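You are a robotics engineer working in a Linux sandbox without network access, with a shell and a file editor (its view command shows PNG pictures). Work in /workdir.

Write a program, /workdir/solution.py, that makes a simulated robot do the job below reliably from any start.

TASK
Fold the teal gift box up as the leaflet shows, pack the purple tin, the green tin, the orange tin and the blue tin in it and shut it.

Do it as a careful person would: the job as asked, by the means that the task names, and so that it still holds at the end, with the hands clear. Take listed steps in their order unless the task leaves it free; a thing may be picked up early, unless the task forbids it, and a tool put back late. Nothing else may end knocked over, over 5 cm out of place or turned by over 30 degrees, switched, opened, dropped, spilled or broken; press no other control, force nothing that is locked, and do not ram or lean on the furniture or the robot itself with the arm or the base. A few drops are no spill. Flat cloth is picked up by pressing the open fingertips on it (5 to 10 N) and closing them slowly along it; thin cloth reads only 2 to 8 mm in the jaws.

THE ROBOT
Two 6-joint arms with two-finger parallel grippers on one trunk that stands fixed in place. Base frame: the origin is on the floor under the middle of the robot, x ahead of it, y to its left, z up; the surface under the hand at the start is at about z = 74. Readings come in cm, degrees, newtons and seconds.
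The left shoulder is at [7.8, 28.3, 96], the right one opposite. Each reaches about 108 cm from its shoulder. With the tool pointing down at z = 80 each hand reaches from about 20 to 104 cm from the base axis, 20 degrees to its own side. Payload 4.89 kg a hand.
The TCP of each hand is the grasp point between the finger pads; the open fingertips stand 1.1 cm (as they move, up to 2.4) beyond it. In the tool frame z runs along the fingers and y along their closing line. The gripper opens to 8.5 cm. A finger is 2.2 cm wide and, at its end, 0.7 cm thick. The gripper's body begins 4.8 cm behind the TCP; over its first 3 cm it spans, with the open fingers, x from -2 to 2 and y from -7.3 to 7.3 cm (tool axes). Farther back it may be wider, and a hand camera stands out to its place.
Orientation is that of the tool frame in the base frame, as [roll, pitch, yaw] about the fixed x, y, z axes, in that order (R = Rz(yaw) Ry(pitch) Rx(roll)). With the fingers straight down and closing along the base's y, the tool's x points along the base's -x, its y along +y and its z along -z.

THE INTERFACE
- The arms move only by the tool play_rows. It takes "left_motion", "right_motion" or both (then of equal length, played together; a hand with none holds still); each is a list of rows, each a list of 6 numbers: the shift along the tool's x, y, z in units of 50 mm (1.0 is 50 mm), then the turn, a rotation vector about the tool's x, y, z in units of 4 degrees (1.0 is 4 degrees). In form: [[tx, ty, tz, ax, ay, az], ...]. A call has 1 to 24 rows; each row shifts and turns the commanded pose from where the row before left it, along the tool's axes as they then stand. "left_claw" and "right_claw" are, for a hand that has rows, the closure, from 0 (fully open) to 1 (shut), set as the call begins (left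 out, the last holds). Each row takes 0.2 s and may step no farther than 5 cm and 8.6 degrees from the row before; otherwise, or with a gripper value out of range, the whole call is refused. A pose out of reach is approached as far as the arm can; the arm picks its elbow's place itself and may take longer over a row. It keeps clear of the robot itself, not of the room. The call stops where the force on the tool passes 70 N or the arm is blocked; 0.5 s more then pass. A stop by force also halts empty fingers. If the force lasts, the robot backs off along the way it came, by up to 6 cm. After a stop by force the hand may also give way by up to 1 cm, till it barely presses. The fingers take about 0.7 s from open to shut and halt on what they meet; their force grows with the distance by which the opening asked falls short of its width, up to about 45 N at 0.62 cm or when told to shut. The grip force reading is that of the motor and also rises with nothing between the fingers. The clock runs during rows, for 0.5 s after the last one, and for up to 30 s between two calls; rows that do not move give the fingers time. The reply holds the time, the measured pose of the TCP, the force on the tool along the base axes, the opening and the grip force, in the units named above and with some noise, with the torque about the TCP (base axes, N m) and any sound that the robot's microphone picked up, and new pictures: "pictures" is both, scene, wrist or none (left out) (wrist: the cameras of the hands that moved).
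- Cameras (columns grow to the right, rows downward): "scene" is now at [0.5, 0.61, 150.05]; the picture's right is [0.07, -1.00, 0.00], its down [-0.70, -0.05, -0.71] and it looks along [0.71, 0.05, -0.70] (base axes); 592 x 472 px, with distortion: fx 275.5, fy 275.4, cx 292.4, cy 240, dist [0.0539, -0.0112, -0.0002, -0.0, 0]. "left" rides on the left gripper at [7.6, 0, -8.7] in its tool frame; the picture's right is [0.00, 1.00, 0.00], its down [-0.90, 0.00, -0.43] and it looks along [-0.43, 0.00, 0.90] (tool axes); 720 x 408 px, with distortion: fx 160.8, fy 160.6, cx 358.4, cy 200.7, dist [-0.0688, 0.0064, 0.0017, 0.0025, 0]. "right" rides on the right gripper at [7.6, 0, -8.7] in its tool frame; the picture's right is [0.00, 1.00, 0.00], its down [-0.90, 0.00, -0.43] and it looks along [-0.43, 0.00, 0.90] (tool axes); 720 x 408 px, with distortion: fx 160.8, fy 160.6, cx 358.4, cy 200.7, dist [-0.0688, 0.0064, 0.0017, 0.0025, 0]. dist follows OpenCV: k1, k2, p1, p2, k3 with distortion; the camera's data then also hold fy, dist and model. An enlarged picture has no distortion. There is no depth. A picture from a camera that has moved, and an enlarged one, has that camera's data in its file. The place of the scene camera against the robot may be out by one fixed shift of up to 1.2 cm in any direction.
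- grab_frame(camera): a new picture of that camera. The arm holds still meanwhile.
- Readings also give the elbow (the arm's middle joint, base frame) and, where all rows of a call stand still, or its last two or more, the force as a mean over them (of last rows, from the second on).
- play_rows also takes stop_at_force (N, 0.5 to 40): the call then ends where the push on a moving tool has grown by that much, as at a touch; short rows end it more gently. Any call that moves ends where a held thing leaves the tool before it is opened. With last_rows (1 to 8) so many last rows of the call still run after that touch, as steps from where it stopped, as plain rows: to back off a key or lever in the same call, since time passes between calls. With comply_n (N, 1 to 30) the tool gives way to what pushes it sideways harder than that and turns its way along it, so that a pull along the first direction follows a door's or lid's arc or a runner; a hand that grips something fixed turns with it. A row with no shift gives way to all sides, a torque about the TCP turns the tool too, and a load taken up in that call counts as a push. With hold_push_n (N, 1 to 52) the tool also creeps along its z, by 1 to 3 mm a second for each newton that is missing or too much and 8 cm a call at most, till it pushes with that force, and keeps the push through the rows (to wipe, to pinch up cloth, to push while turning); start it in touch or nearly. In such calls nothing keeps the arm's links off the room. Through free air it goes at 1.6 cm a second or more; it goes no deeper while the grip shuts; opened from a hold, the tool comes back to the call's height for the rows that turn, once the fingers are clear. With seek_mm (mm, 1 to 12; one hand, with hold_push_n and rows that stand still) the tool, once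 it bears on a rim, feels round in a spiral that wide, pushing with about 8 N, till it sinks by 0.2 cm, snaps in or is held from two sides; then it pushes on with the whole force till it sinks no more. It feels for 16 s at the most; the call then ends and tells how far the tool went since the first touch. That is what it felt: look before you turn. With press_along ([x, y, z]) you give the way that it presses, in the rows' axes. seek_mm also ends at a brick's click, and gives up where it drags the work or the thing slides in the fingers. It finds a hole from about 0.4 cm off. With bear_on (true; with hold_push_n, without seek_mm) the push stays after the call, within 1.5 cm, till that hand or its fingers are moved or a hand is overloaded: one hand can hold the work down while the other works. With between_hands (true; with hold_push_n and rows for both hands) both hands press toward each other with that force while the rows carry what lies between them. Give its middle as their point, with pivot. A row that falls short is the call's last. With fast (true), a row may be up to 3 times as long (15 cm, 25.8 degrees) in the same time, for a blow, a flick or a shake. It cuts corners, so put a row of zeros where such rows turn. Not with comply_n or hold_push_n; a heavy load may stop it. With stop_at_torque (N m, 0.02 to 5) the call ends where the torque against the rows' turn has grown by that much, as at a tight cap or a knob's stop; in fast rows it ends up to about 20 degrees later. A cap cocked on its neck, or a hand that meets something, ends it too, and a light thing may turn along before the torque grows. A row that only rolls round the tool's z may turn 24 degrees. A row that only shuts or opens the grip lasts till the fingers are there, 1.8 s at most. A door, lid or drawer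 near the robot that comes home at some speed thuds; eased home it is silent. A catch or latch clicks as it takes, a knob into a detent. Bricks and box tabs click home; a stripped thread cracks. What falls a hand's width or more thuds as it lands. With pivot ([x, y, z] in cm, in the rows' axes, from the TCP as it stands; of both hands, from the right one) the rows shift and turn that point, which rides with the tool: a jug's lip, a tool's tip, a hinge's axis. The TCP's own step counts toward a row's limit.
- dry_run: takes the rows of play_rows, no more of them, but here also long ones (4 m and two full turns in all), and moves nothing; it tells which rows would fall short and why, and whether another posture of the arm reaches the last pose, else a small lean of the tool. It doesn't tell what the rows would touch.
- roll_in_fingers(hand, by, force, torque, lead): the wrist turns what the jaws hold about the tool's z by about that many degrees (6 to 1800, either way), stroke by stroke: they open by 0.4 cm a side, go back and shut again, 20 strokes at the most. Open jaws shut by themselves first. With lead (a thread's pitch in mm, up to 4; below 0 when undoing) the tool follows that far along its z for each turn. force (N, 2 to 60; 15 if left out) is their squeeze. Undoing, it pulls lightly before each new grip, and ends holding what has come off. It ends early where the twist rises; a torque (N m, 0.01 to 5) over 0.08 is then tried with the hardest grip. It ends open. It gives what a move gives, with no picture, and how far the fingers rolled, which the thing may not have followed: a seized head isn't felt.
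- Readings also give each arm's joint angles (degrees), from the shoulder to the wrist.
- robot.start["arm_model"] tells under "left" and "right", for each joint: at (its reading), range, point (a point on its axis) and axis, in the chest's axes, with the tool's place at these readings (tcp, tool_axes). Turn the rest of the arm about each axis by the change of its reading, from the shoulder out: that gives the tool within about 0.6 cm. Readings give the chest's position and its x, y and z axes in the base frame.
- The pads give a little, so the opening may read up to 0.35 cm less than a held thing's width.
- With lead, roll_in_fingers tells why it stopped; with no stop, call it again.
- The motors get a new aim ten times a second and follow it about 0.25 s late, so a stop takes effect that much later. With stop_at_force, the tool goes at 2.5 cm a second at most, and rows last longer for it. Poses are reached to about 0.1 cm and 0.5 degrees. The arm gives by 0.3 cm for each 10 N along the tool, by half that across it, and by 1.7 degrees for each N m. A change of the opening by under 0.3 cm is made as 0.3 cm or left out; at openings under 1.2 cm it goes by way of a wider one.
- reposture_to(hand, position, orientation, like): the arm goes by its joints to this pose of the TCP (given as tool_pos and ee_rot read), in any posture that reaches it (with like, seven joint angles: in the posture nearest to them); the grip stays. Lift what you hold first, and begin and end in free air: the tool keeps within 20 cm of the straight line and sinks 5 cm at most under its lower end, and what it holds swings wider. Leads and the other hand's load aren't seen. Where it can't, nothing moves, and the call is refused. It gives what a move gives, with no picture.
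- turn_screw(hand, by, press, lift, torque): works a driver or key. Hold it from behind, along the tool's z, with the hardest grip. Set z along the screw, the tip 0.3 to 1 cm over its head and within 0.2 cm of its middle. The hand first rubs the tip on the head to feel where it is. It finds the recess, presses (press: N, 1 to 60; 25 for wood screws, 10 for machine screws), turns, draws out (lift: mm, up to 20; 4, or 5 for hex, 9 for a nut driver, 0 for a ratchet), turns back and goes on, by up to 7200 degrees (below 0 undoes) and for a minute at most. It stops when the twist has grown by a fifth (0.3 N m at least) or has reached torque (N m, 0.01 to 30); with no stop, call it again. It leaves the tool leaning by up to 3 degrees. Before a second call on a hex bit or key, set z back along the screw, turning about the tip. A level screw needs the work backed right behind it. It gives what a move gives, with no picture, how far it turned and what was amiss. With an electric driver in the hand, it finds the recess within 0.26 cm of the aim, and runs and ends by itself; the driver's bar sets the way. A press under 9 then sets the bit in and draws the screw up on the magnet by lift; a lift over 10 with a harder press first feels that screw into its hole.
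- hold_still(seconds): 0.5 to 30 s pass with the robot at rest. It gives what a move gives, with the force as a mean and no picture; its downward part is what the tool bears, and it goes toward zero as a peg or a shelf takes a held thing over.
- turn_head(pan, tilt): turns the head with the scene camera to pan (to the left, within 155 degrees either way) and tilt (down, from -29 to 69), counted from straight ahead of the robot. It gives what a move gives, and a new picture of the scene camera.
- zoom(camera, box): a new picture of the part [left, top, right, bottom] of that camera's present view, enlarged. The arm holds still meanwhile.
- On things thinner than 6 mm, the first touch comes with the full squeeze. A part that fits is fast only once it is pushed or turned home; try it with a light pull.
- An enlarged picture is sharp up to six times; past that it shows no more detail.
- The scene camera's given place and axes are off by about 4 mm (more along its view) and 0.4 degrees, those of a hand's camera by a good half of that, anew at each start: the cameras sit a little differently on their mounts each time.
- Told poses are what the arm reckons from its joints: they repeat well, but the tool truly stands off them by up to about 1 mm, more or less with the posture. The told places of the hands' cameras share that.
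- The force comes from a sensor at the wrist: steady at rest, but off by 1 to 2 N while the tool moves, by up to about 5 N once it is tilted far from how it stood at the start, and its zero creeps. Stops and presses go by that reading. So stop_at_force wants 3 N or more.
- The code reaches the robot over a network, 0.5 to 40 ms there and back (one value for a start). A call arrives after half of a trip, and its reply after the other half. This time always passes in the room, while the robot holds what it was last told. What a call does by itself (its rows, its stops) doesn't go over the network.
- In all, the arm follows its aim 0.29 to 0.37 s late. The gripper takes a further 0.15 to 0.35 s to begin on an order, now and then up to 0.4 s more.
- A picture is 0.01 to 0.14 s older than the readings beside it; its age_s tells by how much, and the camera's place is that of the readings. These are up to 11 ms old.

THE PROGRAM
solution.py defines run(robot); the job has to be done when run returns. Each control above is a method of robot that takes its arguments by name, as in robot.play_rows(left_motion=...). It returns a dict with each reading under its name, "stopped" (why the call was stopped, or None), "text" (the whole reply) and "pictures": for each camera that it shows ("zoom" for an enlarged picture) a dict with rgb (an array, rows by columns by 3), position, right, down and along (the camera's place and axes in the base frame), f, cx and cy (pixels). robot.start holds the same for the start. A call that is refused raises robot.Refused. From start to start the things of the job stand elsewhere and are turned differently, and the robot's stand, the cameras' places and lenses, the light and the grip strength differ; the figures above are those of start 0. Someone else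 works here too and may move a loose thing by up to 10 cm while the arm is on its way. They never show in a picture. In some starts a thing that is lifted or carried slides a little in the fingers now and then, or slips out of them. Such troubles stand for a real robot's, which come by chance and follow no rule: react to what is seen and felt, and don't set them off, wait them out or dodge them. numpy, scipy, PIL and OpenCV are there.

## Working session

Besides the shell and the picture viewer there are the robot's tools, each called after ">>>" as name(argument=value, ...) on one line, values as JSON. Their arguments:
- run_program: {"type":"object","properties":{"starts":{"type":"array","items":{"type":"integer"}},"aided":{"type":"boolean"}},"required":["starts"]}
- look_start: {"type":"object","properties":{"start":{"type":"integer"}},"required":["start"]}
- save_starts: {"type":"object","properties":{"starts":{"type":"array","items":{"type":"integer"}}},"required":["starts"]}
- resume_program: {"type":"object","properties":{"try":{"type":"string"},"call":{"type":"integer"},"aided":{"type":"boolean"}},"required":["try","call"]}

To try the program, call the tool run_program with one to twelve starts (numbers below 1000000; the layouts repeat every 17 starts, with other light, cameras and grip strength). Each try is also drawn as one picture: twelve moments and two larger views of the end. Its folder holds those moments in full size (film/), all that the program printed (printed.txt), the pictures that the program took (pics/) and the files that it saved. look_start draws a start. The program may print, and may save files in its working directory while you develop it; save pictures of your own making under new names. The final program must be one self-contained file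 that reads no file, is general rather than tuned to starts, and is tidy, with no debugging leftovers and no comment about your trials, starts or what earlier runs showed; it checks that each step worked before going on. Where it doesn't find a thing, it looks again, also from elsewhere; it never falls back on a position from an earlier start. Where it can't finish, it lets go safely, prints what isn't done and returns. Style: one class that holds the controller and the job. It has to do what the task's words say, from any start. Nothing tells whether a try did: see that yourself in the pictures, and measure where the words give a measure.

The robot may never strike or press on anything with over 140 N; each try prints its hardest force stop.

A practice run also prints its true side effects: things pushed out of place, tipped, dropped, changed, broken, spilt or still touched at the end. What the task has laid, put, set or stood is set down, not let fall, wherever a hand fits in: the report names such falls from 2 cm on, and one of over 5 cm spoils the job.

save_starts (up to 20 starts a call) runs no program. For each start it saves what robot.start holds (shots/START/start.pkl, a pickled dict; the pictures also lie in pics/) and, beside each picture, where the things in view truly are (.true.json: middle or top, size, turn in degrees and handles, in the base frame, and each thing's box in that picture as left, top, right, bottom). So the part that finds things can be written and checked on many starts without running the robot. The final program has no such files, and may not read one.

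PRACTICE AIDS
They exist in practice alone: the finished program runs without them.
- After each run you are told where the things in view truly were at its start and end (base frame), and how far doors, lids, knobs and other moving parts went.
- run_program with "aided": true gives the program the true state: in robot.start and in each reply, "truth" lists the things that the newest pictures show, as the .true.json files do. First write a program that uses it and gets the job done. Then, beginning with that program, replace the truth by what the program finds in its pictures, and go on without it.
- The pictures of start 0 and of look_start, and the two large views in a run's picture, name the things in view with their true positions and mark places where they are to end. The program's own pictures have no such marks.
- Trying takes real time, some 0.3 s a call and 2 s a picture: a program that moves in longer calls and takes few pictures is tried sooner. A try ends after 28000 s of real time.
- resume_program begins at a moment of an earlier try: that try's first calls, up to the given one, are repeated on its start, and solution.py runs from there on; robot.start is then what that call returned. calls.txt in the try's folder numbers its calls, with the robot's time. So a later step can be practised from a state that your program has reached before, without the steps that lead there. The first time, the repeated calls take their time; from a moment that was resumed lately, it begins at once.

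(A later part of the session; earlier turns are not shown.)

```bash
cd /workdir && sed -n 1,420p solution.py
```

```text
"""Fold a mailer-style gift box from its flat blank, pack four tins in it and shut it.

Lengths are in cm, angles in degrees, forces in N. The box frame has its origin on the table
under the middle of the box's floor, y toward the lid, x across and away from the robot, z up.
"""
import re
from contextlib import suppress

import cv2
import numpy as np
from scipy.optimize import least_squares
from scipy.spatial.transform import Rotation

HANDS = ('left', 'right')
X, Y, UP = np.eye(3)
FULL_OPENING, PAD_HALF_WIDTH, PAD_THICKNESS = 8.53, 1.1, 0.7
ARM_STIFFNESS, EASY_REACH = 21.0, 88.0
ARM_LENGTH, WRIST_OFFSET, WRIST_LENGTH, HAND_LENGTH = 81.7, 13.3, 10.0, 26.6
SHOULDERS = {'left': np.array([6.0, 42.0, 96.0]), 'right': np.array([6.0, -42.0, 96.0])}
# Balls (x, y, z from the fingertips in tool axes, radius) that hold a hand opened for a tin.
HAND_SHAPE = [(0, side * y, z, radius) for side in (-1, 1)
              for y, z, radius in ((3.6, -0.5, 1.2), (3.8, -2.5, 1.2), (4.2, -4.5, 1.4), (5.3, -8, 2.2))]
HAND_SHAPE += [(0, 0, -14, 5), (7.6, 0, -11.5, 3.5)]

CARD, WALL_HEIGHT = 0.27, 4.62
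WORK_DEPTH = 14.7
TIN_RADIUS, TIN_HEIGHT, LABEL_RADIUS = 2.3, 2.2, 1.75
PACKING_LEAN, MOST_LEAN = 15, 40
TIN_HUES = {'purple': 280, 'green': 115, 'orange': 27, 'blue': 218}
SLOTS = [(x, y) for x in (-3.2, 3.2) for y in (-3.0, 3.4)]
NEAR, FAR = -1, 1
SIDE_NAMES = {NEAR: 'near', FAR: 'far'}


def blank_panels():
    """name -> (parent, point on the hinge, way out from the hinge, outline) in the flat blank."""
    def across(y0, half0, y1, half1):
        return [(-half0, y0), (half0, y0), (half1, y1), (-half1, y1)]

    panels = {
        'floor': (None, (0, 0), (0, 1), across(-8.65, 8.1, 8.65, 8.1)),
        'front wall': ('floor', (0, -8.65), (0, -1), across(-8.65, 8.3, -13.0, 8.3)),
        'wall top': ('front wall', (0, -13.0), (0, -1), across(-13.0, 7.9, -13.6, 7.9)),
        'inner wall': ('wall top', (0, -13.6), (0, -1), across(-13.6, 7.9, -17.8, 7.6)),
        'back wall': ('floor', (0, 8.65), (0, 1), across(8.65, 8.2, 13.0, 8.2)),
        'lid': ('back wall', (0, 13.0), (0, 1), across(13.0, 7.75, 29.25, 7.75)),
        'flap': ('lid', (0, 29.25), (0, 1), across(29.25, 7.2, 32.65, 6.1)),
    }
    outlines = {
        'side': [(8.1, -8.4), (12.45, -8.4), (12.45, 8.4), (8.1, 8.4)],
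        'front ear': [(8.45, -8.4), (8.45, -13.9), (11.3, -13.9), (12.3, -11.95), (12.3, -8.4)],
        'back ear': [(8.45, 8.4), (12.3, 8.4), (12.3, 11.35), (11.2, 13.3), (8.45, 13.3)],
        'wing': [(7.75, 13.45), (9.2, 14.2), (10.3, 15.55), (11.2, 17.35), (11.2, 27.1), (7.75, 28.5)],
    }
    for s, word in SIDE_NAMES.items():
        for part, parent, hinge, out in (('side', 'floor', (8.1 * s, 0), (s, 0)),
                                         ('front ear', f'{word} side', (0, -8.4), (0, -1)),
                                         ('back ear', f'{word} side', (0, 8.4), (0, 1)),
                                         ('wing', 'lid', (7.75 * s, 0), (s, 0))):
            panels[f'{word} {part}'] = (parent, hinge, out, [(s * x, y) for x, y in outlines[part]])
    return panels


def outline_samples(name, spacing=0.5):
    """Points along a panel's outline, their outward normals, and whether each lies on a cut edge."""
    corners = np.array(PANELS[name][3], float)
    hinges = [p[1:3] for key, p in PANELS.items() if p[0] and name in (key, p[0])]
    points, normals, cut = [], [], []
    for a, b in zip(corners, np.roll(corners, -1, axis=0)):
        length = np.linalg.norm(b - a)
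        normal = np.array([b[1] - a[1], a[0] - b[0]]) / length
        normal *= np.sign(normal @ (a - corners.mean(axis=0)))
        creased = any(abs((a - at) @ out) + abs((b - at) @ out) < 0.01 for at, out in hinges)
        count = max(1, int(length / spacing))
        for share in (np.arange(count) + 0.5) / count:
            points.append([*(a + share * (b - a)), 0])
            normals.append([*normal, 0])
            cut.append(not creased)
    return np.array(points), np.array(normals), np.array(cut)


PANELS = blank_panels()
SAMPLES = {name: outline_samples(name) for name in PANELS}


def sin(degrees):
    return np.sin(np.radians(degrees))


def cos(degrees):
    return np.cos(np.radians(degrees))


def unit(vectors):
    return np.asarray(vectors, float) / np.linalg.norm(vectors, axis=-1, keepdims=True)


def level(heading):
    """The level direction that many degrees left of straight ahead."""
    return np.array([cos(heading), sin(heading), 0.0])


def heading_of(vector):
    return float(np.degrees(np.arctan2(vector[1], vector[0])))


def wrap(degrees):
    return (degrees + 180) % 360 - 180


def turned(vector):
    """The matrix of a rotation vector in degrees."""
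    return cv2.Rodrigues(np.radians(np.asarray(vector, float)))[0]


def tool_axes(along, camera_side):
    """The tool's axes for fingers that point `along`, with the hand camera toward `camera_side`."""
    z = unit(along)
    x = unit(camera_side - z * (z @ camera_side))
    return np.column_stack([x, np.cross(z, x), z])


def leaning(toward, degrees):
    """The way that the fingers point when the wrist leans from upright toward a level direction."""
    return -UP * cos(degrees) - np.asarray(toward) * sin(degrees)


def in_steps(start, goals, step, turn):
    """Fill in a list of {hand: pose} so that no step is longer, or turns more, than given."""
    filled = []
    for goal in goals:
        spins = {hand: Rotation.from_matrix(axes @ start[hand][1].T).as_rotvec(degrees=True)
                 for hand, (_, axes) in goal.items()}
        count = max(max(np.linalg.norm(position - start[hand][0]) / step, np.linalg.norm(spins[hand]) / turn)
                    for hand, (position, _) in goal.items())
        count = max(1, int(np.ceil(count - 1e-6)))
        for share in np.arange(1, count + 1) / count:
            filled.append({hand: (start[hand][0] + share * (position - start[hand][0]),
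                                  turned(share * spins[hand]) @ start[hand][1])
                           for hand, (position, _) in goal.items()})
        start = goal
    return filled


def as_rows(poses):
    """The rows of play_rows that lead from each pose of the TCP to the next."""
    return [[*(axes.T @ (next_position - position) / 5).tolist(),
             *(Rotation.from_matrix(axes.T @ next_axes).as_rotvec(degrees=True) / 4).tolist()]
            for (position, axes), (next_position, next_axes) in zip(poses, poses[1:])]


def stretch(hand, point):
    """The level distance from a hand's shoulder to a point."""
    return np.linalg.norm((point - SHOULDERS[hand])[:2])


def within_reach(hand, tip, axes):
    """A pose of the fingertips, with the wrist leaned toward the shoulder if the arm is else too short for it."""
    for _ in range(15):
        wrist = tip - HAND_LENGTH * axes[:, 2] - SHOULDERS[hand]
        away = level(heading_of(wrist))
        ahead, up = WRIST_LENGTH * unit([axes[:, 2] @ away, axes[2, 2]])
        out = np.sqrt(max((wrist @ away) ** 2 - WRIST_OFFSET ** 2, 0))
        if np.hypot(out + up, wrist[2] - ahead) < ARM_LENGTH - 0.4:
            break
        axes = turned(np.cross(away, UP)) @ axes
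    return tip, axes


def hand_for(point):
    return 'left' if point[1] > 0 else 'right'


def sides_toward(hand, point):
    """The sides on which the camera of a hand at a point can stand, and the merit of each."""
    return [(level(heading_of(SHOULDERS[hand] - point) + turn), -abs(turn) / 100) for turn in range(-90, 91, 15)]


def finger_reach(opening):
    """How far the fingertips stand beyond the TCP."""
    return float(np.interp(opening, [0, 2.12, 4.23, 6.44, 8.53], [2.36, 2.38, 2.19, 1.77, 1.1]))


def place_panels(pose, folds, table, mirror):
    """name -> (matrix, offset) that take a panel's points in the flat blank to the base frame."""
    lid_way = level(pose[2])
    axes = np.column_stack([mirror * np.cross(lid_way, UP), lid_way, UP])
    placed = {'floor': (axes, np.array([pose[0], pose[1], table + CARD / 2]))}
    for name, (parent, hinge, out, _) in PANELS.items():
        if parent:
            matrix, offset = placed[parent]
            fold = turned(np.array([out[1], -out[0], 0]) * folds[name])
            hinge = np.array([*hinge, 0])
            placed[name] = (matrix @ fold, offset + matrix @ (hinge - fold @ hinge))
    return placed


def blank_clearance(pose, point):
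    """How far a point lies outside the flat blank."""
    flat = np.array([(point[:2] - pose[:2]) @ level(pose[2] + way)[:2] for way in (-90, 0)] + [0])
    return min(((flat - points) * normals).sum(axis=1).max() for points, normals, _ in SAMPLES.values())


def slope(out, angle):
    """For a panel raised by an angle: the way from its hinge to its edge, and the way that its back faces."""
    return out * cos(angle) + UP * sin(angle), out * sin(angle) - UP * cos(angle)


def beside(hinge, out, angle, length, overlap=1.2):
    """Where shut, upright fingertips stand to hold a panel at an angle with their narrow side."""
    along, behind = slope(out, angle)
    touch = along * length - UP * overlap if angle <= 90 else along * (length - overlap)
    return hinge + touch + behind * CARD / 2 + out * PAD_HALF_WIDTH


def on_tin(place, axes):
    """Where the fingertips stand to grip a tin at a place."""
    return place + 1.3 * UP + 0.7 * axes[:, 2]


def remounted(view, fix):
    """A picture whose camera is shifted by fix[:3] and turned by fix[3:], along its own axes."""
    return {**view, 'position': view['position'] + fix[:3] @ view['axes'], 'axes': turned(fix[3:]) @ view['axes']}


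def project(view, points):
    """The pixels at which a picture shows points of the base frame."""
    seen = (np.asarray(points, float) - view['position']) @ view['axes'].T
    depth = np.maximum(seen[..., 2], 0.2 * np.linalg.norm(seen, axis=-1))
    x, y = seen[..., 0] / depth, seen[..., 1] / depth
    k1, k2, p1, p2, k3 = view.get('dist', (0, 0, 0, 0, 0))
    r2 = x * x + y * y
    gain = 1 + r2 * (k1 + r2 * (k2 + r2 * k3))
    u = x * gain + 2 * p1 * x * y + p2 * (r2 + 2 * x * x)
    v = y * gain + 2 * p2 * x * y + p1 * (r2 + 2 * y * y)
    return np.stack([view['cx'] + view['f'] * u, view['cy'] + view.get('fy', view['f']) * v], axis=-1)


def sample(image, pixels):
    pixels = pixels.astype(np.float32)
    return cv2.remap(image, pixels[..., 0], pixels[..., 1], cv2.INTER_LINEAR, borderValue=0)


def plane_grid(middle, half, height, cell):
    """Base-frame points of a level grid; rows go along x and columns along y."""
    steps = np.arange(-half, half + cell / 2, cell)
    x, y = np.meshgrid(middle[0] + steps, middle[1] + steps, indexing='ij')
    return np.stack([x, y, np.full_like(x, height)], axis=-1)


def teal_and_light(rgb):
    """How far green exceeds red (made up for where it is overexposed), and the brightness."""
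    red, green = rgb[..., 0].astype(np.float32), rgb[..., 1].astype(np.float32)
    green = np.where((green > 249) & (red < 228), np.maximum(green, 1.55 * red), green)
    return green - red, green + red + 20


def teal_mask(rgb):
    teal, light = teal_and_light(rgb)
    return (teal > 0.13 * light) & (rgb[..., 2] > 0.7 * rgb[..., 1]) & (rgb[..., 2] < 1.2 * rgb[..., 1])


def covered(placed, eye, points, but, ahead_only):
    """Which sight lines from the eye to the points meet a panel (ahead of the point, if so asked)."""
    hit = np.zeros(len(points), bool)
    for name, (matrix, offset) in placed.items():
        start, rays = (eye - offset) @ matrix, (points - eye) @ matrix
        share = -start[2] / np.where(abs(rays[:, 2]) < 1e-9, 1e-9, rays[:, 2])
        edge, normals, _ = SAMPLES[name]
        beyond = ((start + share[:, None] * rays) @ normals.T - (edge * normals).sum(axis=1)).max(axis=1)
        inside = (beyond < 0.08) & (but != name)
        hit |= inside & (share < 1) if ahead_only else inside
    return hit


def expected_edges(view, placed):
    """The outline points at which a picture should pass from teal to something else."""
    eye = view['position']
    names, flat, rims, insides, outsides, tan = [], [], [], [], [], []
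    for name, (matrix, offset) in placed.items():
        points, normals, cut = SAMPLES[name]
        facing = (eye - offset) @ matrix[:, 2]
        face = points + [0, 0, np.sign(facing) * CARD / 2]
        rim, outward = face @ matrix.T + offset, normals @ matrix.T
        to_eye = (eye - rim) / np.linalg.norm(eye - rim, axis=1)[:, None]
        slant = abs(to_eye @ matrix[:, 2])
        keep = slant > 0.2
        names += [name] * keep.sum()
        flat.append(face[keep])
        rims.append(rim[keep])
        insides.append((rim - 0.4 * outward)[keep])
        outsides.append((rim + 0.45 * outward)[keep])
        tan.append((cut & ((outward * to_eye).sum(axis=1) > 0.45) & (outward[:, 2] > 0.3))[keep])
    names = np.array(names)
    flat, rims, insides, outsides, tan = map(np.concatenate, (flat, rims, insides, outsides, tan))
    keep = ~covered(placed, eye, insides, names, True) & ~covered(placed, eye, outsides, names, True)
    keep &= tan | ~covered(placed, eye, outsides, names, False)
    pixels = project(view, rims)
    keep &= (pixels > 4).all(axis=1) & (pixels < np.array(view['rgb'].shape[1::-1]) - 5).all(axis=1)
    names, flat, rims, outsides, pixels, tan = (part[keep] for part in (names, flat, rims, outsides, pixels, tan))
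    faces = np.array([placed[name][0][:, 2] for name in names]).reshape(-1, 3)
    along = project(view, rims + np.cross(faces, outsides - rims)) - pixels
    normals = along[:, ::-1] * [1, -1] / np.linalg.norm(along, axis=1)[:, None]
    room = ((project(view, outsides) - pixels) * normals).sum(axis=1)
    return {'names': names, 'flat': flat, 'rims': rims, 'tan': tan, 'pixels': pixels,
            'normals': normals * np.sign(room)[:, None], 'size': np.linalg.norm(rims - eye, axis=1) / view['f']}


def find_edges(view, edges, reach):
    """For each expected edge, how many pixels out the teal really ends (NaN: not within reach)."""
    if not len(edges['names']):
        return np.zeros(0)
    limit = np.maximum(reach / edges['size'], 1.5)[:, None]
    steps = np.arange(-int(limit.max()) - 4, int(limit.max()) + 5)
    strips = sample(view['rgb'], edges['pixels'][:, None] + edges['normals'][:, None] * steps[:, None])
    teal, light = teal_and_light(strips)
    fall = teal[:, 1:-3] - teal[:, 3:-1]
    steps = steps[2:-2]
    purity = teal / light
    ends = (purity[:, :-4] > 0.13) & (np.minimum(purity[:, 3:-1], purity[:, 4:]) < 0.6 * purity[:, :-4])
    score = ends * fall / light[:, :-4]
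    peak = (fall >= np.roll(fall, 1, axis=1)) & (fall > np.roll(fall, -1, axis=1)) & (abs(steps) <= limit)
    best = (score * peak * (1 - 0.5 * abs(steps) / limit)).argmax(axis=1).clip(1, len(steps) - 2)
    rows = np.arange(len(best))
    before, at, after = (fall[rows, best + k] for k in (-1, 0, 1))
    shift = np.clip(0.5 * (after - before) / np.maximum(2 * at - before - after, 1e-6), -0.5, 0.5)
    return np.where((score * peak)[rows, best] > 0.06, steps[best] + shift, np.nan)


def fit_edges(scenes, spread, reaches=(1.0, 0.6, 0.35, 0.35)):
    """The change of some unknowns that best lays the box's outline on the pictures.

    scenes(change) gives a list of (picture, placed panels); spread is the likely size of each change.
    """
    spread = np.asarray(spread, float)
    change = np.zeros(len(spread))
    for reach in reaches:
        matches = []
        for view, placed in scenes(change):
            edges = expected_edges(view, placed)
            out = find_edges(view, edges, reach)
            edges['pixels'] = edges['pixels'] + edges['normals'] * out[:, None]
            matches.append({key: value[np.isfinite(out)] for key, value in edges.items()})

        def misfit(trial):
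            errors = [trial / spread * 0.15]
            for (view, placed), match in zip(scenes(trial), matches):
                points = np.zeros_like(match['flat'])
                for name, (matrix, offset) in placed.items():
                    own = match['names'] == name
                    points[own] = match['flat'][own] @ matrix.T + offset
                off = ((project(view, points) - match['pixels']) * match['normals']).sum(axis=1)
                errors.append(off * match['size'])
            return np.concatenate(errors)

        change = least_squares(misfit, change, loss='cauchy', f_scale=reach / 3, x_scale=spread,
                               max_nfev=8).x
    return change


def count_edges(view, placed, reach=0.22):
    """How many of the expected edges a picture shows, and how many it lacks though no arm can hide them."""
    edges = expected_edges(view, placed)
    if not len(edges['names']):
        return 0, 0
    out = find_edges(view, edges, reach)
    beyond = edges['pixels'] + edges['normals'] * (np.nan_to_num(out) + 0.4 / edges['size'])[:, None]
    found = np.isfinite(out) & (edges['tan'] | ~teal_mask(sample(view['rgb'], beyond[None])[0]))
    rays = edges['rims'] - view['position']
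    rays /= np.linalg.norm(rays, axis=1)[:, None]
    lacking = ~found
    for middle, radius in view.get('arms', ()):
        lacking &= np.linalg.norm(np.cross(rays, middle - view['position']), axis=1) > radius
    return found.sum(), lacking.sum()


def edge_support(view, placed):
    found, lacking = count_edges(view, placed)
    return found / (found + lacking + 25)


def match_silhouette(view, folds, table, mirror, middle, half, headings):
    """The rough pose [x, y, heading] at which the box best covers the teal in a picture."""
    cell, size = 0.5, 42
    grid = plane_grid(middle, half + size, table + CARD, cell)
    teal = sample(teal_mask(view['rgb']).astype(np.float32), project(view, grid))
    eye, span = view['position'], int(2 * size / cell) + 1
    best = (-np.inf, None)
    for heading in headings:
        shape = np.zeros((span, span), np.uint8)
        for name, (matrix, offset) in place_panels([*middle[:2], heading], folds, table, mirror).items():
            corners = np.pad(np.array(PANELS[name][3]), ((0, 0), (0, 1))) @ matrix.T + offset
            shadow = eye + (corners - eye) * ((table + CARD - eye[2]) / (corners[:, 2] - eye[2]))[:, None]
            cells = (shadow[:, :2] - middle[:2] + size) / cell
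            cv2.fillPoly(shape, [np.round(cells[:, ::-1] * 16).astype(np.int32)], 1, shift=4)
        template = 3.0 * shape - 2.0 * cv2.dilate(shape, np.ones((9, 9), np.uint8))
        scores = cv2.matchTemplate(teal, template.astype(np.float32), cv2.TM_CCORR) / shape.sum()
        row, column = np.unravel_index(scores.argmax(), scores.shape)
        if scores.max() > best[0]:
            best = (scores.max(), [middle[0] - half + row * cell, middle[1] - half + column * cell, heading])
    return np.array(best[1]), best[0]


def find_table_edge(view, middle, table):
    """The table's front edge near a point on it: (level direction onto the table, offset along it)."""
    light = np.log(view['rgb'].astype(np.float32).mean(axis=2) + 10)
    teal = cv2.dilate(teal_mask(view['rgb']).astype(np.float32), np.ones((3, 3)))
    backs, runs = np.arange(7, 36, 0.2), np.arange(-44, 44.1, 1.0)

    def contrast(heading):
        points = (np.array([*middle[:2], table]) - backs[:, None, None] * level(heading)
                  + runs[None, :, None] * level(heading + 90))
        pixels = project(view, points)
        seen, hidden = sample(light, pixels), sample(teal, pixels) > 0
        steps = np.clip(seen[:-8] - seen[8:], -0.3, 0.8) * ~(hidden[:-8] | hidden[8:])
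        scores = steps.mean(axis=1)
        top = max(0, scores.argmax() - 4)
        weights = np.maximum(scores[top:top + 9] - 0.7 * scores.max(), 0) + 1e-9
        return scores.max(), heading, np.average(backs[4:-4][top:top + 9], weights=weights)
```

```bash
cd /workdir; cp solution.py dev/old/final_v1.py
```

```text
(no output)
```

>>> run_program(starts=[300,301,302,303,304,305,306,307,308])

```text
start 300: the program ran to its end; ended at 694 s after 326 calls; force stops 0; side effects: none; picture: runs/097_start300/film.png
truly, at the start (base frame, cm): teal gift box middle [78.5, -9.0, 74.1], turned 14.0 degrees; purple tin middle [81.8, -32.9, 75.1], turned 172.0 degrees; teal gift box inside top [78.4, -8.8, 74.3], turned 14.0 degrees; green tin middle [71.9, 29.7, 75.1], turned 26.0 degrees; orange tin middle [73.7, -35.7, 75.1], turned 120.0 degrees; blue tin middle [88.8, 32.5, 75.1], turned 161.0 degrees; teal gift box left front ear middle [71.2, -22.2, 74.1], turned to -0.0 degrees (shut 90.0, open 0.0); teal gift box inner wall middle [82.4, -24.3, 74.1], turned to 0.0 degrees (shut 90.0, open 0.0); teal gift box lid flap middle [70.7, 21.0, 74.1], turned to 0.0 degrees (shut 90.0, open 0.0); teal gift box wall top middle [81.8, -21.9, 74.1], turned to 0.0 degrees (shut 90.0, open 0.0); teal gift box front wall middle [81.2, -19.5, 74.1], turned to -0.0 degrees (shut 90.0, open 0.0); teal gift box left lid wing middle [64.1, 9.4, 74.1], turned to 0.0 degrees (shut 90.0, open 0.0); teal gift box left side middle [68.5, -11.6, 74.1], turned to 0.0 degrees (shut 90.0, open 0.0); teal gift box lid middle [73.2, 11.5, 74.1], turned to 0.0 degrees (shut 90.0, open 0.0); teal gift box right front ear middle [91.2, -17.1, 74.1], turned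 to -0.0 degrees (shut 90.0, open 0.0); teal gift box right lid wing middle [82.2, 14.1, 74.1], turned to 0.0 degrees (shut 90.0, open 0.0)
truly, at the end (base frame, cm): teal gift box middle [76.4, -6.9, 74.1], turned 1.0 degrees; blue tin middle [72.8, -3.5, 75.4], turned 124.0 degrees
truly, parts that move: teal gift box left front ear turns from 90 (shut) to 0 (open) degrees: -0 at the start, -23.1 to 162.2 on the way, 89.5 at the end; teal gift box inner wall turns from 90 (shut) to 0 (open) degrees: 0 at the start, 0 to 108.8 on the way, 89.6 at the end; teal gift box lid flap turns from 90 (shut) to 0 (open) degrees: 0 at the start, 0 to 95.1 on the way, 82.7 at the end; teal gift box wall top turns from 90 (shut) to 0 (open) degrees: 0 at the start, 0 to 97.5 on the way, 91 at the end; teal gift box front wall turns from 90 (shut) to 0 (open) degrees: -0 at the start, -0.2 to 92.4 on the way, 89.4 at the end; teal gift box left lid wing turns from 90 (shut) to 0 (open) degrees: 0 at the start, 0 to 157.7 on the way, 92.4 at the end; teal gift box left side turns from 90 (shut) to 0 (open) degrees: 0 at the start, 0 to 144.2 on the way, 89.6 at the end; teal gift box lid turns from 90 (shut) to 0 (open) degrees: 0 at the start, -0.5 to 95 on the way, 95 at the end
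The box is folded, packed and shut.

start 301: the program ran to its end; ended at 739 s after 356 calls; force stops 0; side effects: none; picture: runs/097_start301/film.png
truly, at the start (base frame, cm): teal gift box middle [76.9, -22.6, 74.1], turned -2.0 degrees; purple tin middle [64.6, -40.5, 75.1], turned 178.0 degrees; teal gift box inside top [76.9, -22.4, 74.3], turned -2.0 degrees; green tin middle [85.1, 28.3, 75.1], turned -171.0 degrees; orange tin middle [88.0, -47.3, 75.1], turned 124.0 degrees; blue tin middle [68.3, 15.5, 75.1], turned -41.0 degrees; teal gift box left lid wing middle [68.2, -0.9, 74.1], turned to 0.0 degrees (shut 90.0, open 0.0); teal gift box lid flap middle [77.9, 8.4, 74.1], turned to 0.0 degrees (shut 90.0, open 0.0); teal gift box lid middle [77.6, -1.5, 74.1], turned to 0.0 degrees (shut 90.0, open 0.0); teal gift box left front ear middle [66.3, -33.3, 74.1], turned to -0.0 degrees (shut 90.0, open 0.0); teal gift box inner wall middle [76.5, -38.3, 74.1], turned to 0.0 degrees (shut 90.0, open 0.0); teal gift box left back ear middle [67.0, -11.5, 74.1], turned to 0.0 degrees (shut 90.0, open 0.0); teal gift box wall top middle [76.5, -35.9, 74.1], turned to -0.0 degrees (shut 90.0, open 0.0); teal gift box front wall middle [76.6, -33.4, 74.1], turned to -0.0 degrees (shut 90.0, open 0.0); teal gift box right lid wing middle [86.9, -1.5, 74.1], turned to 0.0 degrees (shut 90.0, open 0.0); teal gift box back wall middle [77.3, -11.8, 74.1], turned to -0.0 degrees (shut 90.0, open 0.0)
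truly, at the end (base frame, cm): teal gift box middle [76.5, -7.4, 74.1], turned -3.0 degrees; purple tin middle [79.5, -10.8, 75.4], turned 129.0 degrees; orange tin middle [73.1, -10.4, 75.4], turned 169.0 degrees; blue tin middle [73.6, -3.9, 75.4], turned -65.0 degrees
truly, parts that move: teal gift box left lid wing turns from 90 (shut) to 0 (open) degrees: 0 at the start, 0 to 161.4 on the way, 94.9 at the end; teal gift box lid flap turns from 90 (shut) to 0 (open) degrees: 0 at the start, 0 to 95.2 on the way, 84.5 at the end; teal gift box lid turns from 90 (shut) to 0 (open) degrees: 0 at the start, -0.6 to 95.1 on the way, 95.1 at the end; teal gift box left front ear turns from 90 (shut) to 0 (open) degrees: -0 at the start, -21.2 to 159.7 on the way, 89.5 at the end; teal gift box inner wall turns from 90 (shut) to 0 (open) degrees: 0 at the start, 0 to 109.1 on the way, 89.2 at the end; teal gift box left back ear turns from 90 (shut) to 0 (open) degrees: 0 at the start, -21.2 to 147.5 on the way, 89.4 at the end; teal gift box wall top turns from 90 (shut) to 0 (open) degrees: -0 at the start, -0 to 97.5 on the way, 89.8 at the end; teal gift box front wall turns from 90 (shut) to 0 (open) degrees: -0 at the start, -0.2 to 92.9 on the way, 89.3 at the end
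The box is folded, packed and shut.

start 302: the program ran to its end; ended at 734 s after 346 calls; force stops 0; side effects: none; picture: runs/097_start302/film.png
truly, at the start (base frame, cm): teal gift box middle [75.9, 4.2, 74.1], turned -13.0 degrees; purple tin middle [68.2, -19.3, 75.1], turned 40.0 degrees; teal gift box inside top [76.0, 4.4, 74.3], turned -13.0 degrees; green tin middle [84.0, 48.2, 75.1], turned 36.0 degrees; orange tin middle [76.5, -24.8, 75.1], turned 121.0 degrees; blue tin middle [71.9, 40.9, 75.1], turned -109.0 degrees; teal gift box left front ear middle [63.4, -4.2, 74.1], turned to -0.0 degrees (shut 90.0, open 0.0); teal gift box inner wall middle [72.4, -11.1, 74.1], turned to 0.0 degrees (shut 90.0, open 0.0); teal gift box wall top middle [72.9, -8.8, 74.1], turned to 0.0 degrees (shut 90.0, open 0.0); teal gift box left lid wing middle [71.6, 27.2, 74.1], turned to 0.0 degrees (shut 90.0, open 0.0); teal gift box front wall middle [73.5, -6.3, 74.1], turned to -0.0 degrees (shut 90.0, open 0.0); teal gift box left back ear middle [68.3, 17.0, 74.1], turned to 0.0 degrees (shut 90.0, open 0.0); teal gift box left side middle [65.9, 6.5, 74.1], turned to 0.0 degrees (shut 90.0, open 0.0); teal gift box lid middle [80.6, 24.8, 74.1], turned to 0.0 degrees (shut 90.0, open 0.0); teal gift box lid flap middle [82.8, 34.4, 74.1], turned to 0.0 degrees (shut 90.0, open 0.0); teal gift box right front ear middle [83.5, -8.8, 74.1], turned to -0.0 degrees (shut 90.0, open 0.0)
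truly, at the end (base frame, cm): teal gift box middle [71.8, -7.0, 74.1], turned 1.0 degrees; teal gift box inside top [71.8, -6.8, 74.3], turned 1.0 degrees; orange tin middle [68.8, -9.9, 75.4], turned 153.0 degrees; blue tin middle [68.7, -3.8, 75.4], turned -151.0 degrees
truly, parts that move: teal gift box left front ear turns from 90 (shut) to 0 (open) degrees: -0 at the start, -18.1 to 160.8 on the way, 89.5 at the end; teal gift box inner wall turns from 90 (shut) to 0 (open) degrees: 0 at the start, 0 to 109.7 on the way, 89.6 at the end; teal gift box wall top turns from 90 (shut) to 0 (open) degrees: 0 at the start, 0 to 94.1 on the way, 90.8 at the end; teal gift box left lid wing turns from 90 (shut) to 0 (open) degrees: 0 at the start, 0 to 158.1 on the way, 92.7 at the end; teal gift box front wall turns from 90 (shut) to 0 (open) degrees: -0 at the start, -0.2 to 92.8 on the way, 89.4 at the end; teal gift box left back ear turns from 90 (shut) to 0 (open) degrees: 0 at the start, -18.1 to 150.3 on the way, 89.4 at the end; teal gift box left side turns from 90 (shut) to 0 (open) degrees: 0 at the start, 0 to 142.4 on the way, 89.5 at the end; teal gift box lid turns from 90 (shut) to 0 (open) degrees: 0 at the start, -0.5 to 95 on the way, 95 at the end
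The box is folded, packed and shut.

start 303: the program ran to its end; ended at 635 s after 291 calls; force stops 0; side effects: none; picture: runs/097_start303/film.png
truly, at the start (base frame, cm): teal gift box middle [75.7, 4.3, 74.1], turned 177.0 degrees; purple tin middle [92.6, -24.8, 75.1], turned -34.0 degrees; teal gift box inside top [75.7, 4.1, 74.3], turned 177.0 degrees; green tin middle [82.5, 43.5, 75.1], turned -1.0 degrees; orange tin middle [67.3, -34.9, 75.1], turned 80.0 degrees; blue tin middle [69.4, 31.8, 75.1], turned -151.0 degrees; teal gift box right lid wing middle [65.4, -16.6, 74.1], turned to 0.0 degrees (shut 90.0, open 0.0); teal gift box lid middle [74.7, -16.8, 74.1], turned to 0.0 degrees (shut 90.0, open 0.0); teal gift box right back ear middle [64.9, -6.0, 74.1], turned to 0.0 degrees (shut 90.0, open 0.0); teal gift box lid flap middle [74.3, -26.6, 74.1], turned to 0.0 degrees (shut 90.0, open 0.0); teal gift box back wall middle [75.2, -6.5, 74.1], turned to -0.0 degrees (shut 90.0, open 0.0); teal gift box right front ear middle [66.0, 15.8, 74.1], turned to -0.0 degrees (shut 90.0, open 0.0); teal gift box inner wall middle [76.5, 20.1, 74.1], turned to 0.0 degrees (shut 90.0, open 0.0); teal gift box wall top middle [76.4, 17.6, 74.1], turned to -0.0 degrees (shut 90.0, open 0.0); teal gift box left lid wing middle [84.1, -17.5, 74.1], turned to 0.0 degrees (shut 90.0, open 0.0); teal gift box front wall middle [76.2, 15.1, 74.1], turned to -0.0 degrees (shut 90.0, open 0.0)
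truly, at the end (base frame, cm): teal gift box middle [71.4, 7.1, 74.1], turned -179.0 degrees; purple tin middle [74.7, 3.8, 75.4], turned -89.0 degrees; teal gift box inside top [71.4, 7.0, 74.3], turned -179.0 degrees; green tin middle [74.5, 10.3, 75.4], turned 43.0 degrees; orange tin middle [68.6, 4.0, 75.4], turned 120.0 degrees; blue tin middle [68.3, 10.1, 75.4], turned 173.0 degrees
truly, parts that move: teal gift box right lid wing turns from 90 (shut) to 0 (open) degrees: 0 at the start, 0 to 163 on the way, 95.6 at the end; teal gift box lid turns from 90 (shut) to 0 (open) degrees: 0 at the start, -0.6 to 95.1 on the way, 95.1 at the end; teal gift box right back ear turns from 90 (shut) to 0 (open) degrees: 0 at the start, -12.6 to 150.5 on the way, 89.4 at the end; teal gift box lid flap turns from 90 (shut) to 0 (open) degrees: 0 at the start, 0 to 97 on the way, 82.7 at the end; teal gift box back wall turns from 90 (shut) to 0 (open) degrees: -0 at the start, -0.3 to 87.2 on the way, 87.2 at the end; teal gift box right front ear turns from 90 (shut) to 0 (open) degrees: -0 at the start, -12.6 to 159.4 on the way, 89.5 at the end; teal gift box inner wall turns from 90 (shut) to 0 (open) degrees: 0 at the start, 0 to 108.7 on the way, 91.7 at the end; teal gift box wall top turns from 90 (shut) to 0 (open) degrees: -0 at the start, -0 to 91.7 on the way, 88.9 at the end
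The box is folded, packed and shut.

start 304: the program ran to its end; ended at 707 s after 339 calls; force stops 0; side effects: none; picture: runs/097_start304/film.png
truly, at the start (base frame, cm): teal gift box middle [71.6, -4.7, 74.1], turned 37.0 degrees; purple tin middle [64.9, -29.1, 75.1], turned 61.0 degrees; teal gift box inside top [71.5, -4.6, 74.3], turned 37.0 degrees; green tin middle [91.0, 31.1, 75.1], turned 63.0 degrees; orange tin middle [85.3, -32.2, 75.1], turned -41.0 degrees; blue tin middle [74.9, 23.5, 75.1], turned 157.0 degrees; teal gift box left front ear middle [69.9, -19.7, 74.1], turned to -0.0 degrees (shut 90.0, open 0.0); teal gift box left side middle [63.3, -10.9, 74.1], turned to 0.0 degrees (shut 90.0, open 0.0); teal gift box right lid wing middle [66.3, 18.0, 74.1], turned to 0.0 degrees (shut 90.0, open 0.0); teal gift box front wall middle [78.1, -13.4, 74.1], turned to -0.0 degrees (shut 90.0, open 0.0); teal gift box lid flap middle [53.1, 20.1, 74.1], turned to 0.0 degrees (shut 90.0, open 0.0); teal gift box wall top middle [79.5, -15.4, 74.1], turned to -0.0 degrees (shut 90.0, open 0.0); teal gift box left back ear middle [56.9, -2.2, 74.1], turned to 0.0 degrees (shut 90.0, open 0.0); teal gift box inner wall middle [81.0, -17.3, 74.1], turned to 0.0 degrees (shut 90.0, open 0.0); teal gift box lid middle [59.0, 12.2, 74.1], turned to -0.0 degrees (shut 90.0, open 0.0); teal gift box right back ear middle [73.4, 10.1, 74.1], turned to 0.0 degrees (shut 90.0, open 0.0)
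truly, at the end (base frame, cm): teal gift box middle [71.2, -7.0, 74.1], turned -1.0 degrees; teal gift box inside top [71.2, -6.8, 74.3], turned -1.0 degrees; blue tin middle [68.3, -4.0, 75.4], turned 124.0 degrees
truly, parts that move: teal gift box left front ear turns from 90 (shut) to 0 (open) degrees: -0 at the start, -13.5 to 160.5 on the way, 89.5 at the end; teal gift box left side turns from 90 (shut) to 0 (open) degrees: 0 at the start, 0 to 140.8 on the way, 89.6 at the end; teal gift box right lid wing turns from 90 (shut) to 0 (open) degrees: 0 at the start, 0 to 159.7 on the way, 94.4 at the end; teal gift box front wall turns from 90 (shut) to 0 (open) degrees: -0 at the start, -0.2 to 92.4 on the way, 89.4 at the end; teal gift box lid flap turns from 90 (shut) to 0 (open) degrees: 0 at the start, 0 to 95.2 on the way, 82.6 at the end; teal gift box wall top turns from 90 (shut) to 0 (open) degrees: -0 at the start, -0 to 97.7 on the way, 92.1 at the end; teal gift box left back ear turns from 90 (shut) to 0 (open) degrees: 0 at the start, -13.5 to 151.2 on the way, 89.4 at the end; teal gift box inner wall turns from 90 (shut) to 0 (open) degrees: 0 at the start, 0 to 108.3 on the way, 88.5 at the end
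The box is folded, packed and shut.

start 305: the program ran to its end; ended at 946 s after 462 calls; force stops 0; side effects: none; picture: runs/097_start305/film.png
truly, at the start (base frame, cm): teal gift box middle [72.5, 7.2, 74.1], turned 86.0 degrees; purple tin middle [65.1, -11.7, 75.1], turned 47.0 degrees; teal gift box inside top [72.4, 7.2, 74.3], turned 86.0 degrees; green tin middle [89.9, 27.4, 75.1], turned 61.0 degrees; orange tin middle [57.3, -17.6, 75.1], turned 119.0 degrees; blue tin middle [104.9, 23.8, 75.1], turned 132.0 degrees; teal gift box right back ear middle [62.6, 18.3, 74.1], turned to 0.0 degrees (shut 90.0, open 0.0); teal gift box left back ear middle [61.0, -2.2, 74.1], turned to 0.0 degrees (shut 90.0, open 0.0); teal gift box right lid wing middle [51.9, 18.2, 74.1], turned to 0.0 degrees (shut 90.0, open 0.0); teal gift box left lid wing middle [50.5, -0.5, 74.1], turned to 0.0 degrees (shut 90.0, open 0.0); teal gift box right side middle [73.3, 17.5, 74.1], turned to 0.0 degrees (shut 90.0, open 0.0); teal gift box left side middle [71.7, -3.1, 74.1], turned to 0.0 degrees (shut 90.0, open 0.0); teal gift box back wall middle [61.7, 8.0, 74.1], turned to -0.0 degrees (shut 90.0, open 0.0); teal gift box lid middle [51.5, 8.9, 74.1], turned to -0.0 degrees (shut 90.0, open 0.0); teal gift box right front ear middle [84.3, 16.6, 74.1], turned to -0.0 degrees (shut 90.0, open 0.0); teal gift box left front ear middle [82.7, -3.9, 74.1], turned to -0.0 degrees (shut 90.0, open 0.0)
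truly, at the end (base frame, cm): teal gift box middle [65.4, 7.1, 74.1], turned 135.0 degrees; purple tin middle [65.3, 2.5, 75.4], turned -75.0 degrees; teal gift box inside top [65.3, 7.0, 74.3], turned 135.0 degrees; green tin middle [69.8, 7.1, 75.4], turned 72.0 degrees; orange tin middle [60.6, 7.0, 75.4], turned 102.0 degrees; blue tin middle [65.1, 11.3, 75.4], turned 54.0 degrees
truly, parts that move: teal gift box right back ear turns from 90 (shut) to 0 (open) degrees: 0 at the start, -13.2 to 147.2 on the way, 89.4 at the end; teal gift box left back ear turns from 90 (shut) to 0 (open) degrees: 0 at the start, -20.2 to 147.5 on the way, 84.6 at the end; teal gift box right lid wing turns from 90 (shut) to 0 (open) degrees: 0 at the start, 0 to 163.5 on the way, 95.8 at the end; teal gift box left lid wing turns from 90 (shut) to 0 (open) degrees: 0 at the start, 0 to 165.5 on the way, 98 at the end; teal gift box right side turns from 90 (shut) to 0 (open) degrees: 0 at the start, 0 to 140.7 on the way, 89.5 at the end; teal gift box left side turns from 90 (shut) to 0 (open) degrees: 0 at the start, 0 to 143.2 on the way, 89 at the end; teal gift box back wall turns from 90 (shut) to 0 (open) degrees: -0 at the start, -0.3 to 87.3 on the way, 87.3 at the end; teal gift box lid turns from 90 (shut) to 0 (open) degrees: -0 at the start, -1.4 to 95.1 on the way, 95.1 at the end
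The box is folded, packed and shut.

start 306: the program ran to its end; ended at 706 s after 344 calls; force stops 0; side effects: none; picture: runs/097_start306/film.png
truly, at the start (base frame, cm): teal gift box middle [76.9, 8.8, 74.1], turned 9.0 degrees; purple tin middle [80.6, -19.3, 75.1], turned -122.0 degrees; teal gift box inside top [76.9, 9.0, 74.3], turned 9.0 degrees; green tin middle [62.9, 47.6, 75.1], turned 110.0 degrees; orange tin middle [84.1, -33.5, 75.1], turned 47.0 degrees; blue tin middle [95.4, 26.5, 75.1], turned 107.0 degrees; teal gift box left lid wing middle [64.2, 28.5, 74.1], turned to 0.0 degrees (shut 90.0, open 0.0); teal gift box lid flap middle [71.9, 39.4, 74.1], turned to 0.0 degrees (shut 90.0, open 0.0); teal gift box left front ear middle [68.5, -3.7, 74.1], turned to -0.0 degrees (shut 90.0, open 0.0); teal gift box lid middle [73.5, 29.7, 74.1], turned to 0.0 degrees (shut 90.0, open 0.0); teal gift box inner wall middle [79.4, -6.7, 74.1], turned to 0.0 degrees (shut 90.0, open 0.0); teal gift box wall top middle [79.0, -4.3, 74.1], turned to 0.0 degrees (shut 90.0, open 0.0); teal gift box left back ear middle [65.0, 17.8, 74.1], turned to 0.0 degrees (shut 90.0, open 0.0); teal gift box front wall middle [78.6, -1.9, 74.1], turned to -0.0 degrees (shut 90.0, open 0.0); teal gift box right lid wing middle [82.7, 31.5, 74.1], turned to 0.0 degrees (shut 90.0, open 0.0); teal gift box left side middle [66.7, 7.2, 74.1], turned to 0.0 degrees (shut 90.0, open 0.0)
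truly, at the end (base frame, cm): teal gift box middle [71.4, -6.9, 74.1], turned 0.0 degrees; purple tin middle [74.6, -10.0, 75.4], turned 176.0 degrees; teal gift box inside top [71.4, -6.8, 74.3], turned 0.0 degrees; orange tin middle [68.2, -10.1, 75.4], turned 86.0 degrees; blue tin middle [68.2, -3.8, 75.4], turned 75.0 degrees
truly, parts that move: teal gift box left lid wing turns from 90 (shut) to 0 (open) degrees: 0 at the start, 0 to 159.9 on the way, 94.4 at the end; teal gift box lid flap turns from 90 (shut) to 0 (open) degrees: 0 at the start, 0 to 95.4 on the way, 84.5 at the end; teal gift box left front ear turns from 90 (shut) to 0 (open) degrees: -0 at the start, -20.8 to 159.2 on the way, 89.5 at the end; teal gift box lid turns from 90 (shut) to 0 (open) degrees: 0 at the start, -0.5 to 95 on the way, 95 at the end; teal gift box inner wall turns from 90 (shut) to 0 (open) degrees: 0 at the start, 0 to 108.9 on the way, 89 at the end; teal gift box wall top turns from 90 (shut) to 0 (open) degrees: 0 at the start, 0 to 97.5 on the way, 90 at the end; teal gift box left back ear turns from 90 (shut) to 0 (open) degrees: 0 at the start, -20.8 to 150.1 on the way, 89.4 at the end; teal gift box front wall turns from 90 (shut) to 0 (open) degrees: -0 at the start, -0.2 to 93.2 on the way, 89.3 at the end
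The box is folded, packed and shut.

start 307: the program ran to its end; ended at 722 s after 343 calls; force stops 0; side effects: none; picture: runs/097_start307/film.png
truly, at the start (base frame, cm): teal gift box middle [76.1, -11.7, 74.1], turned 32.0 degrees; purple tin middle [70.3, -37.5, 75.1], turned 18.0 degrees; teal gift box inside top [76.0, -11.6, 74.3], turned 32.0 degrees; green tin middle [75.3, 31.8, 75.1], turned 126.0 degrees; orange tin middle [71.9, -46.3, 75.1], turned -160.0 degrees; blue tin middle [79.3, 22.0, 75.1], turned -130.0 degrees; teal gift box left front ear middle [73.2, -26.6, 74.1], turned to -0.0 degrees (shut 90.0, open 0.0); teal gift box lid flap middle [59.6, 14.5, 74.1], turned to 0.0 degrees (shut 90.0, open 0.0); teal gift box lid middle [64.8, 6.2, 74.1], turned to -0.0 degrees (shut 90.0, open 0.0); teal gift box left lid wing middle [56.8, 1.4, 74.1], turned to 0.0 degrees (shut 90.0, open 0.0); teal gift box left side middle [67.3, -17.2, 74.1], turned to 0.0 degrees (shut 90.0, open 0.0); teal gift box inner wall middle [84.5, -25.1, 74.1], turned to 0.0 degrees (shut 90.0, open 0.0); teal gift box right lid wing middle [72.6, 11.4, 74.1], turned to 0.0 degrees (shut 90.0, open 0.0); teal gift box wall top middle [83.2, -23.0, 74.1], turned to -0.0 degrees (shut 90.0, open 0.0); teal gift box front wall middle [81.8, -20.9, 74.1], turned to -0.0 degrees (shut 90.0, open 0.0); teal gift box back wall middle [70.3, -2.6, 74.1], turned to -0.0 degrees (shut 90.0, open 0.0)
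truly, at the end (base frame, cm): teal gift box middle [76.7, -6.9, 74.1], turned -2.0 degrees; purple tin middle [79.7, -10.1, 75.4], turned -3.0 degrees; orange tin middle [73.4, -9.9, 75.4], turned -113.0 degrees; blue tin middle [73.5, -3.6, 75.4], turned -161.0 degrees
truly, parts that move: teal gift box left front ear turns from 90 (shut) to 0 (open) degrees: -0 at the start, -22 to 160.8 on the way, 89.5 at the end; teal gift box lid flap turns from 90 (shut) to 0 (open) degrees: 0 at the start, 0 to 95.5 on the way, 82.6 at the end; teal gift box lid turns from 90 (shut) to 0 (open) degrees: -0 at the start, -0.6 to 95 on the way, 95 at the end; teal gift box left lid wing turns from 90 (shut) to 0 (open) degrees: 0 at the start, 0 to 157 on the way, 91.9 at the end; teal gift box left side turns from 90 (shut) to 0 (open) degrees: 0 at the start, 0 to 143.8 on the way, 89.6 at the end; teal gift box inner wall turns from 90 (shut) to 0 (open) degrees: 0 at the start, 0 to 108.7 on the way, 89.3 at the end; teal gift box right lid wing turns from 90 (shut) to 0 (open) degrees: 0 at the start, 0 to 161.5 on the way, 95.4 at the end; teal gift box wall top turns from 90 (shut) to 0 (open) degrees: -0 at the start, -0 to 97.7 on the way, 91.3 at the end
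The box is folded, packed and shut.

start 308: the program ran to its end; ended at 806 s after 386 calls; force stops 0; side effects: none; picture: runs/097_start308/film.png
truly, at the start (base frame, cm): teal gift box middle [74.0, -7.3, 74.1], turned -22.0 degrees; purple tin middle [88.2, -24.9, 75.1], turned -138.0 degrees; teal gift box inside top [74.0, -7.1, 74.3], turned -22.0 degrees; green tin middle [65.0, 29.0, 75.1], turned 8.0 degrees; orange tin middle [77.4, -37.9, 75.1], turned -88.0 degrees; blue tin middle [74.0, 30.8, 75.1], turned 146.0 degrees; teal gift box left lid wing middle [73.4, 16.1, 74.1], turned to 0.0 degrees (shut 90.0, open 0.0); teal gift box inner wall middle [68.0, -21.9, 74.1], turned to 0.0 degrees (shut 90.0, open 0.0); teal gift box left back ear middle [68.5, 6.6, 74.1], turned to 0.0 degrees (shut 90.0, open 0.0); teal gift box lid flap middle [85.6, 21.4, 74.1], turned to 0.0 degrees (shut 90.0, open 0.0); teal gift box lid middle [81.9, 12.3, 74.1], turned to 0.0 degrees (shut 90.0, open 0.0); teal gift box wall top middle [68.9, -19.6, 74.1], turned to 0.0 degrees (shut 90.0, open 0.0); teal gift box right front ear middle [79.3, -21.4, 74.1], turned to -0.0 degrees (shut 90.0, open 0.0); teal gift box front wall middle [69.9, -17.3, 74.1], turned to -0.0 degrees (shut 90.0, open 0.0); teal gift box back wall middle [78.0, 2.8, 74.1], turned to -0.0 degrees (shut 90.0, open 0.0); teal gift box left front ear middle [60.3, -13.6, 74.1], turned to -0.0 degrees (shut 90.0, open 0.0)
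truly, at the end (base frame, cm): teal gift box middle [68.7, 1.7, 74.1], turned 6.0 degrees; purple tin middle [72.3, -1.1, 75.4], turned 28.0 degrees; teal gift box inside top [68.7, 1.9, 74.3], turned 6.0 degrees; green tin middle [71.5, 5.1, 75.4], turned 115.0 degrees; orange tin middle [66.0, -1.6, 75.4], turned -41.0 degrees; blue tin middle [64.9, 4.7, 75.4], turned 147.0 degrees
truly, parts that move: teal gift box left lid wing turns from 90 (shut) to 0 (open) degrees: 0 at the start, -0.1 to 160 on the way, 93.8 at the end; teal gift box inner wall turns from 90 (shut) to 0 (open) degrees: 0 at the start, 0 to 107.7 on the way, 88.9 at the end; teal gift box left back ear turns from 90 (shut) to 0 (open) degrees: 0 at the start, -13.3 to 149.8 on the way, 89.4 at the end; teal gift box lid flap turns from 90 (shut) to 0 (open) degrees: 0 at the start, 0 to 95.9 on the way, 82.6 at the end; teal gift box lid turns from 90 (shut) to 0 (open) degrees: 0 at the start, -0.7 to 95.1 on the way, 95.1 at the end; teal gift box wall top turns from 90 (shut) to 0 (open) degrees: 0 at the start, 0 to 97.4 on the way, 91.7 at the end; teal gift box right front ear turns from 90 (shut) to 0 (open) degrees: -0 at the start, -10.3 to 160.2 on the way, 89.5 at the end; teal gift box front wall turns from 90 (shut) to 0 (open) degrees: -0 at the start, -0.2 to 93.4 on the way, 89.4 at the end
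The box is folded, packed and shut.
```

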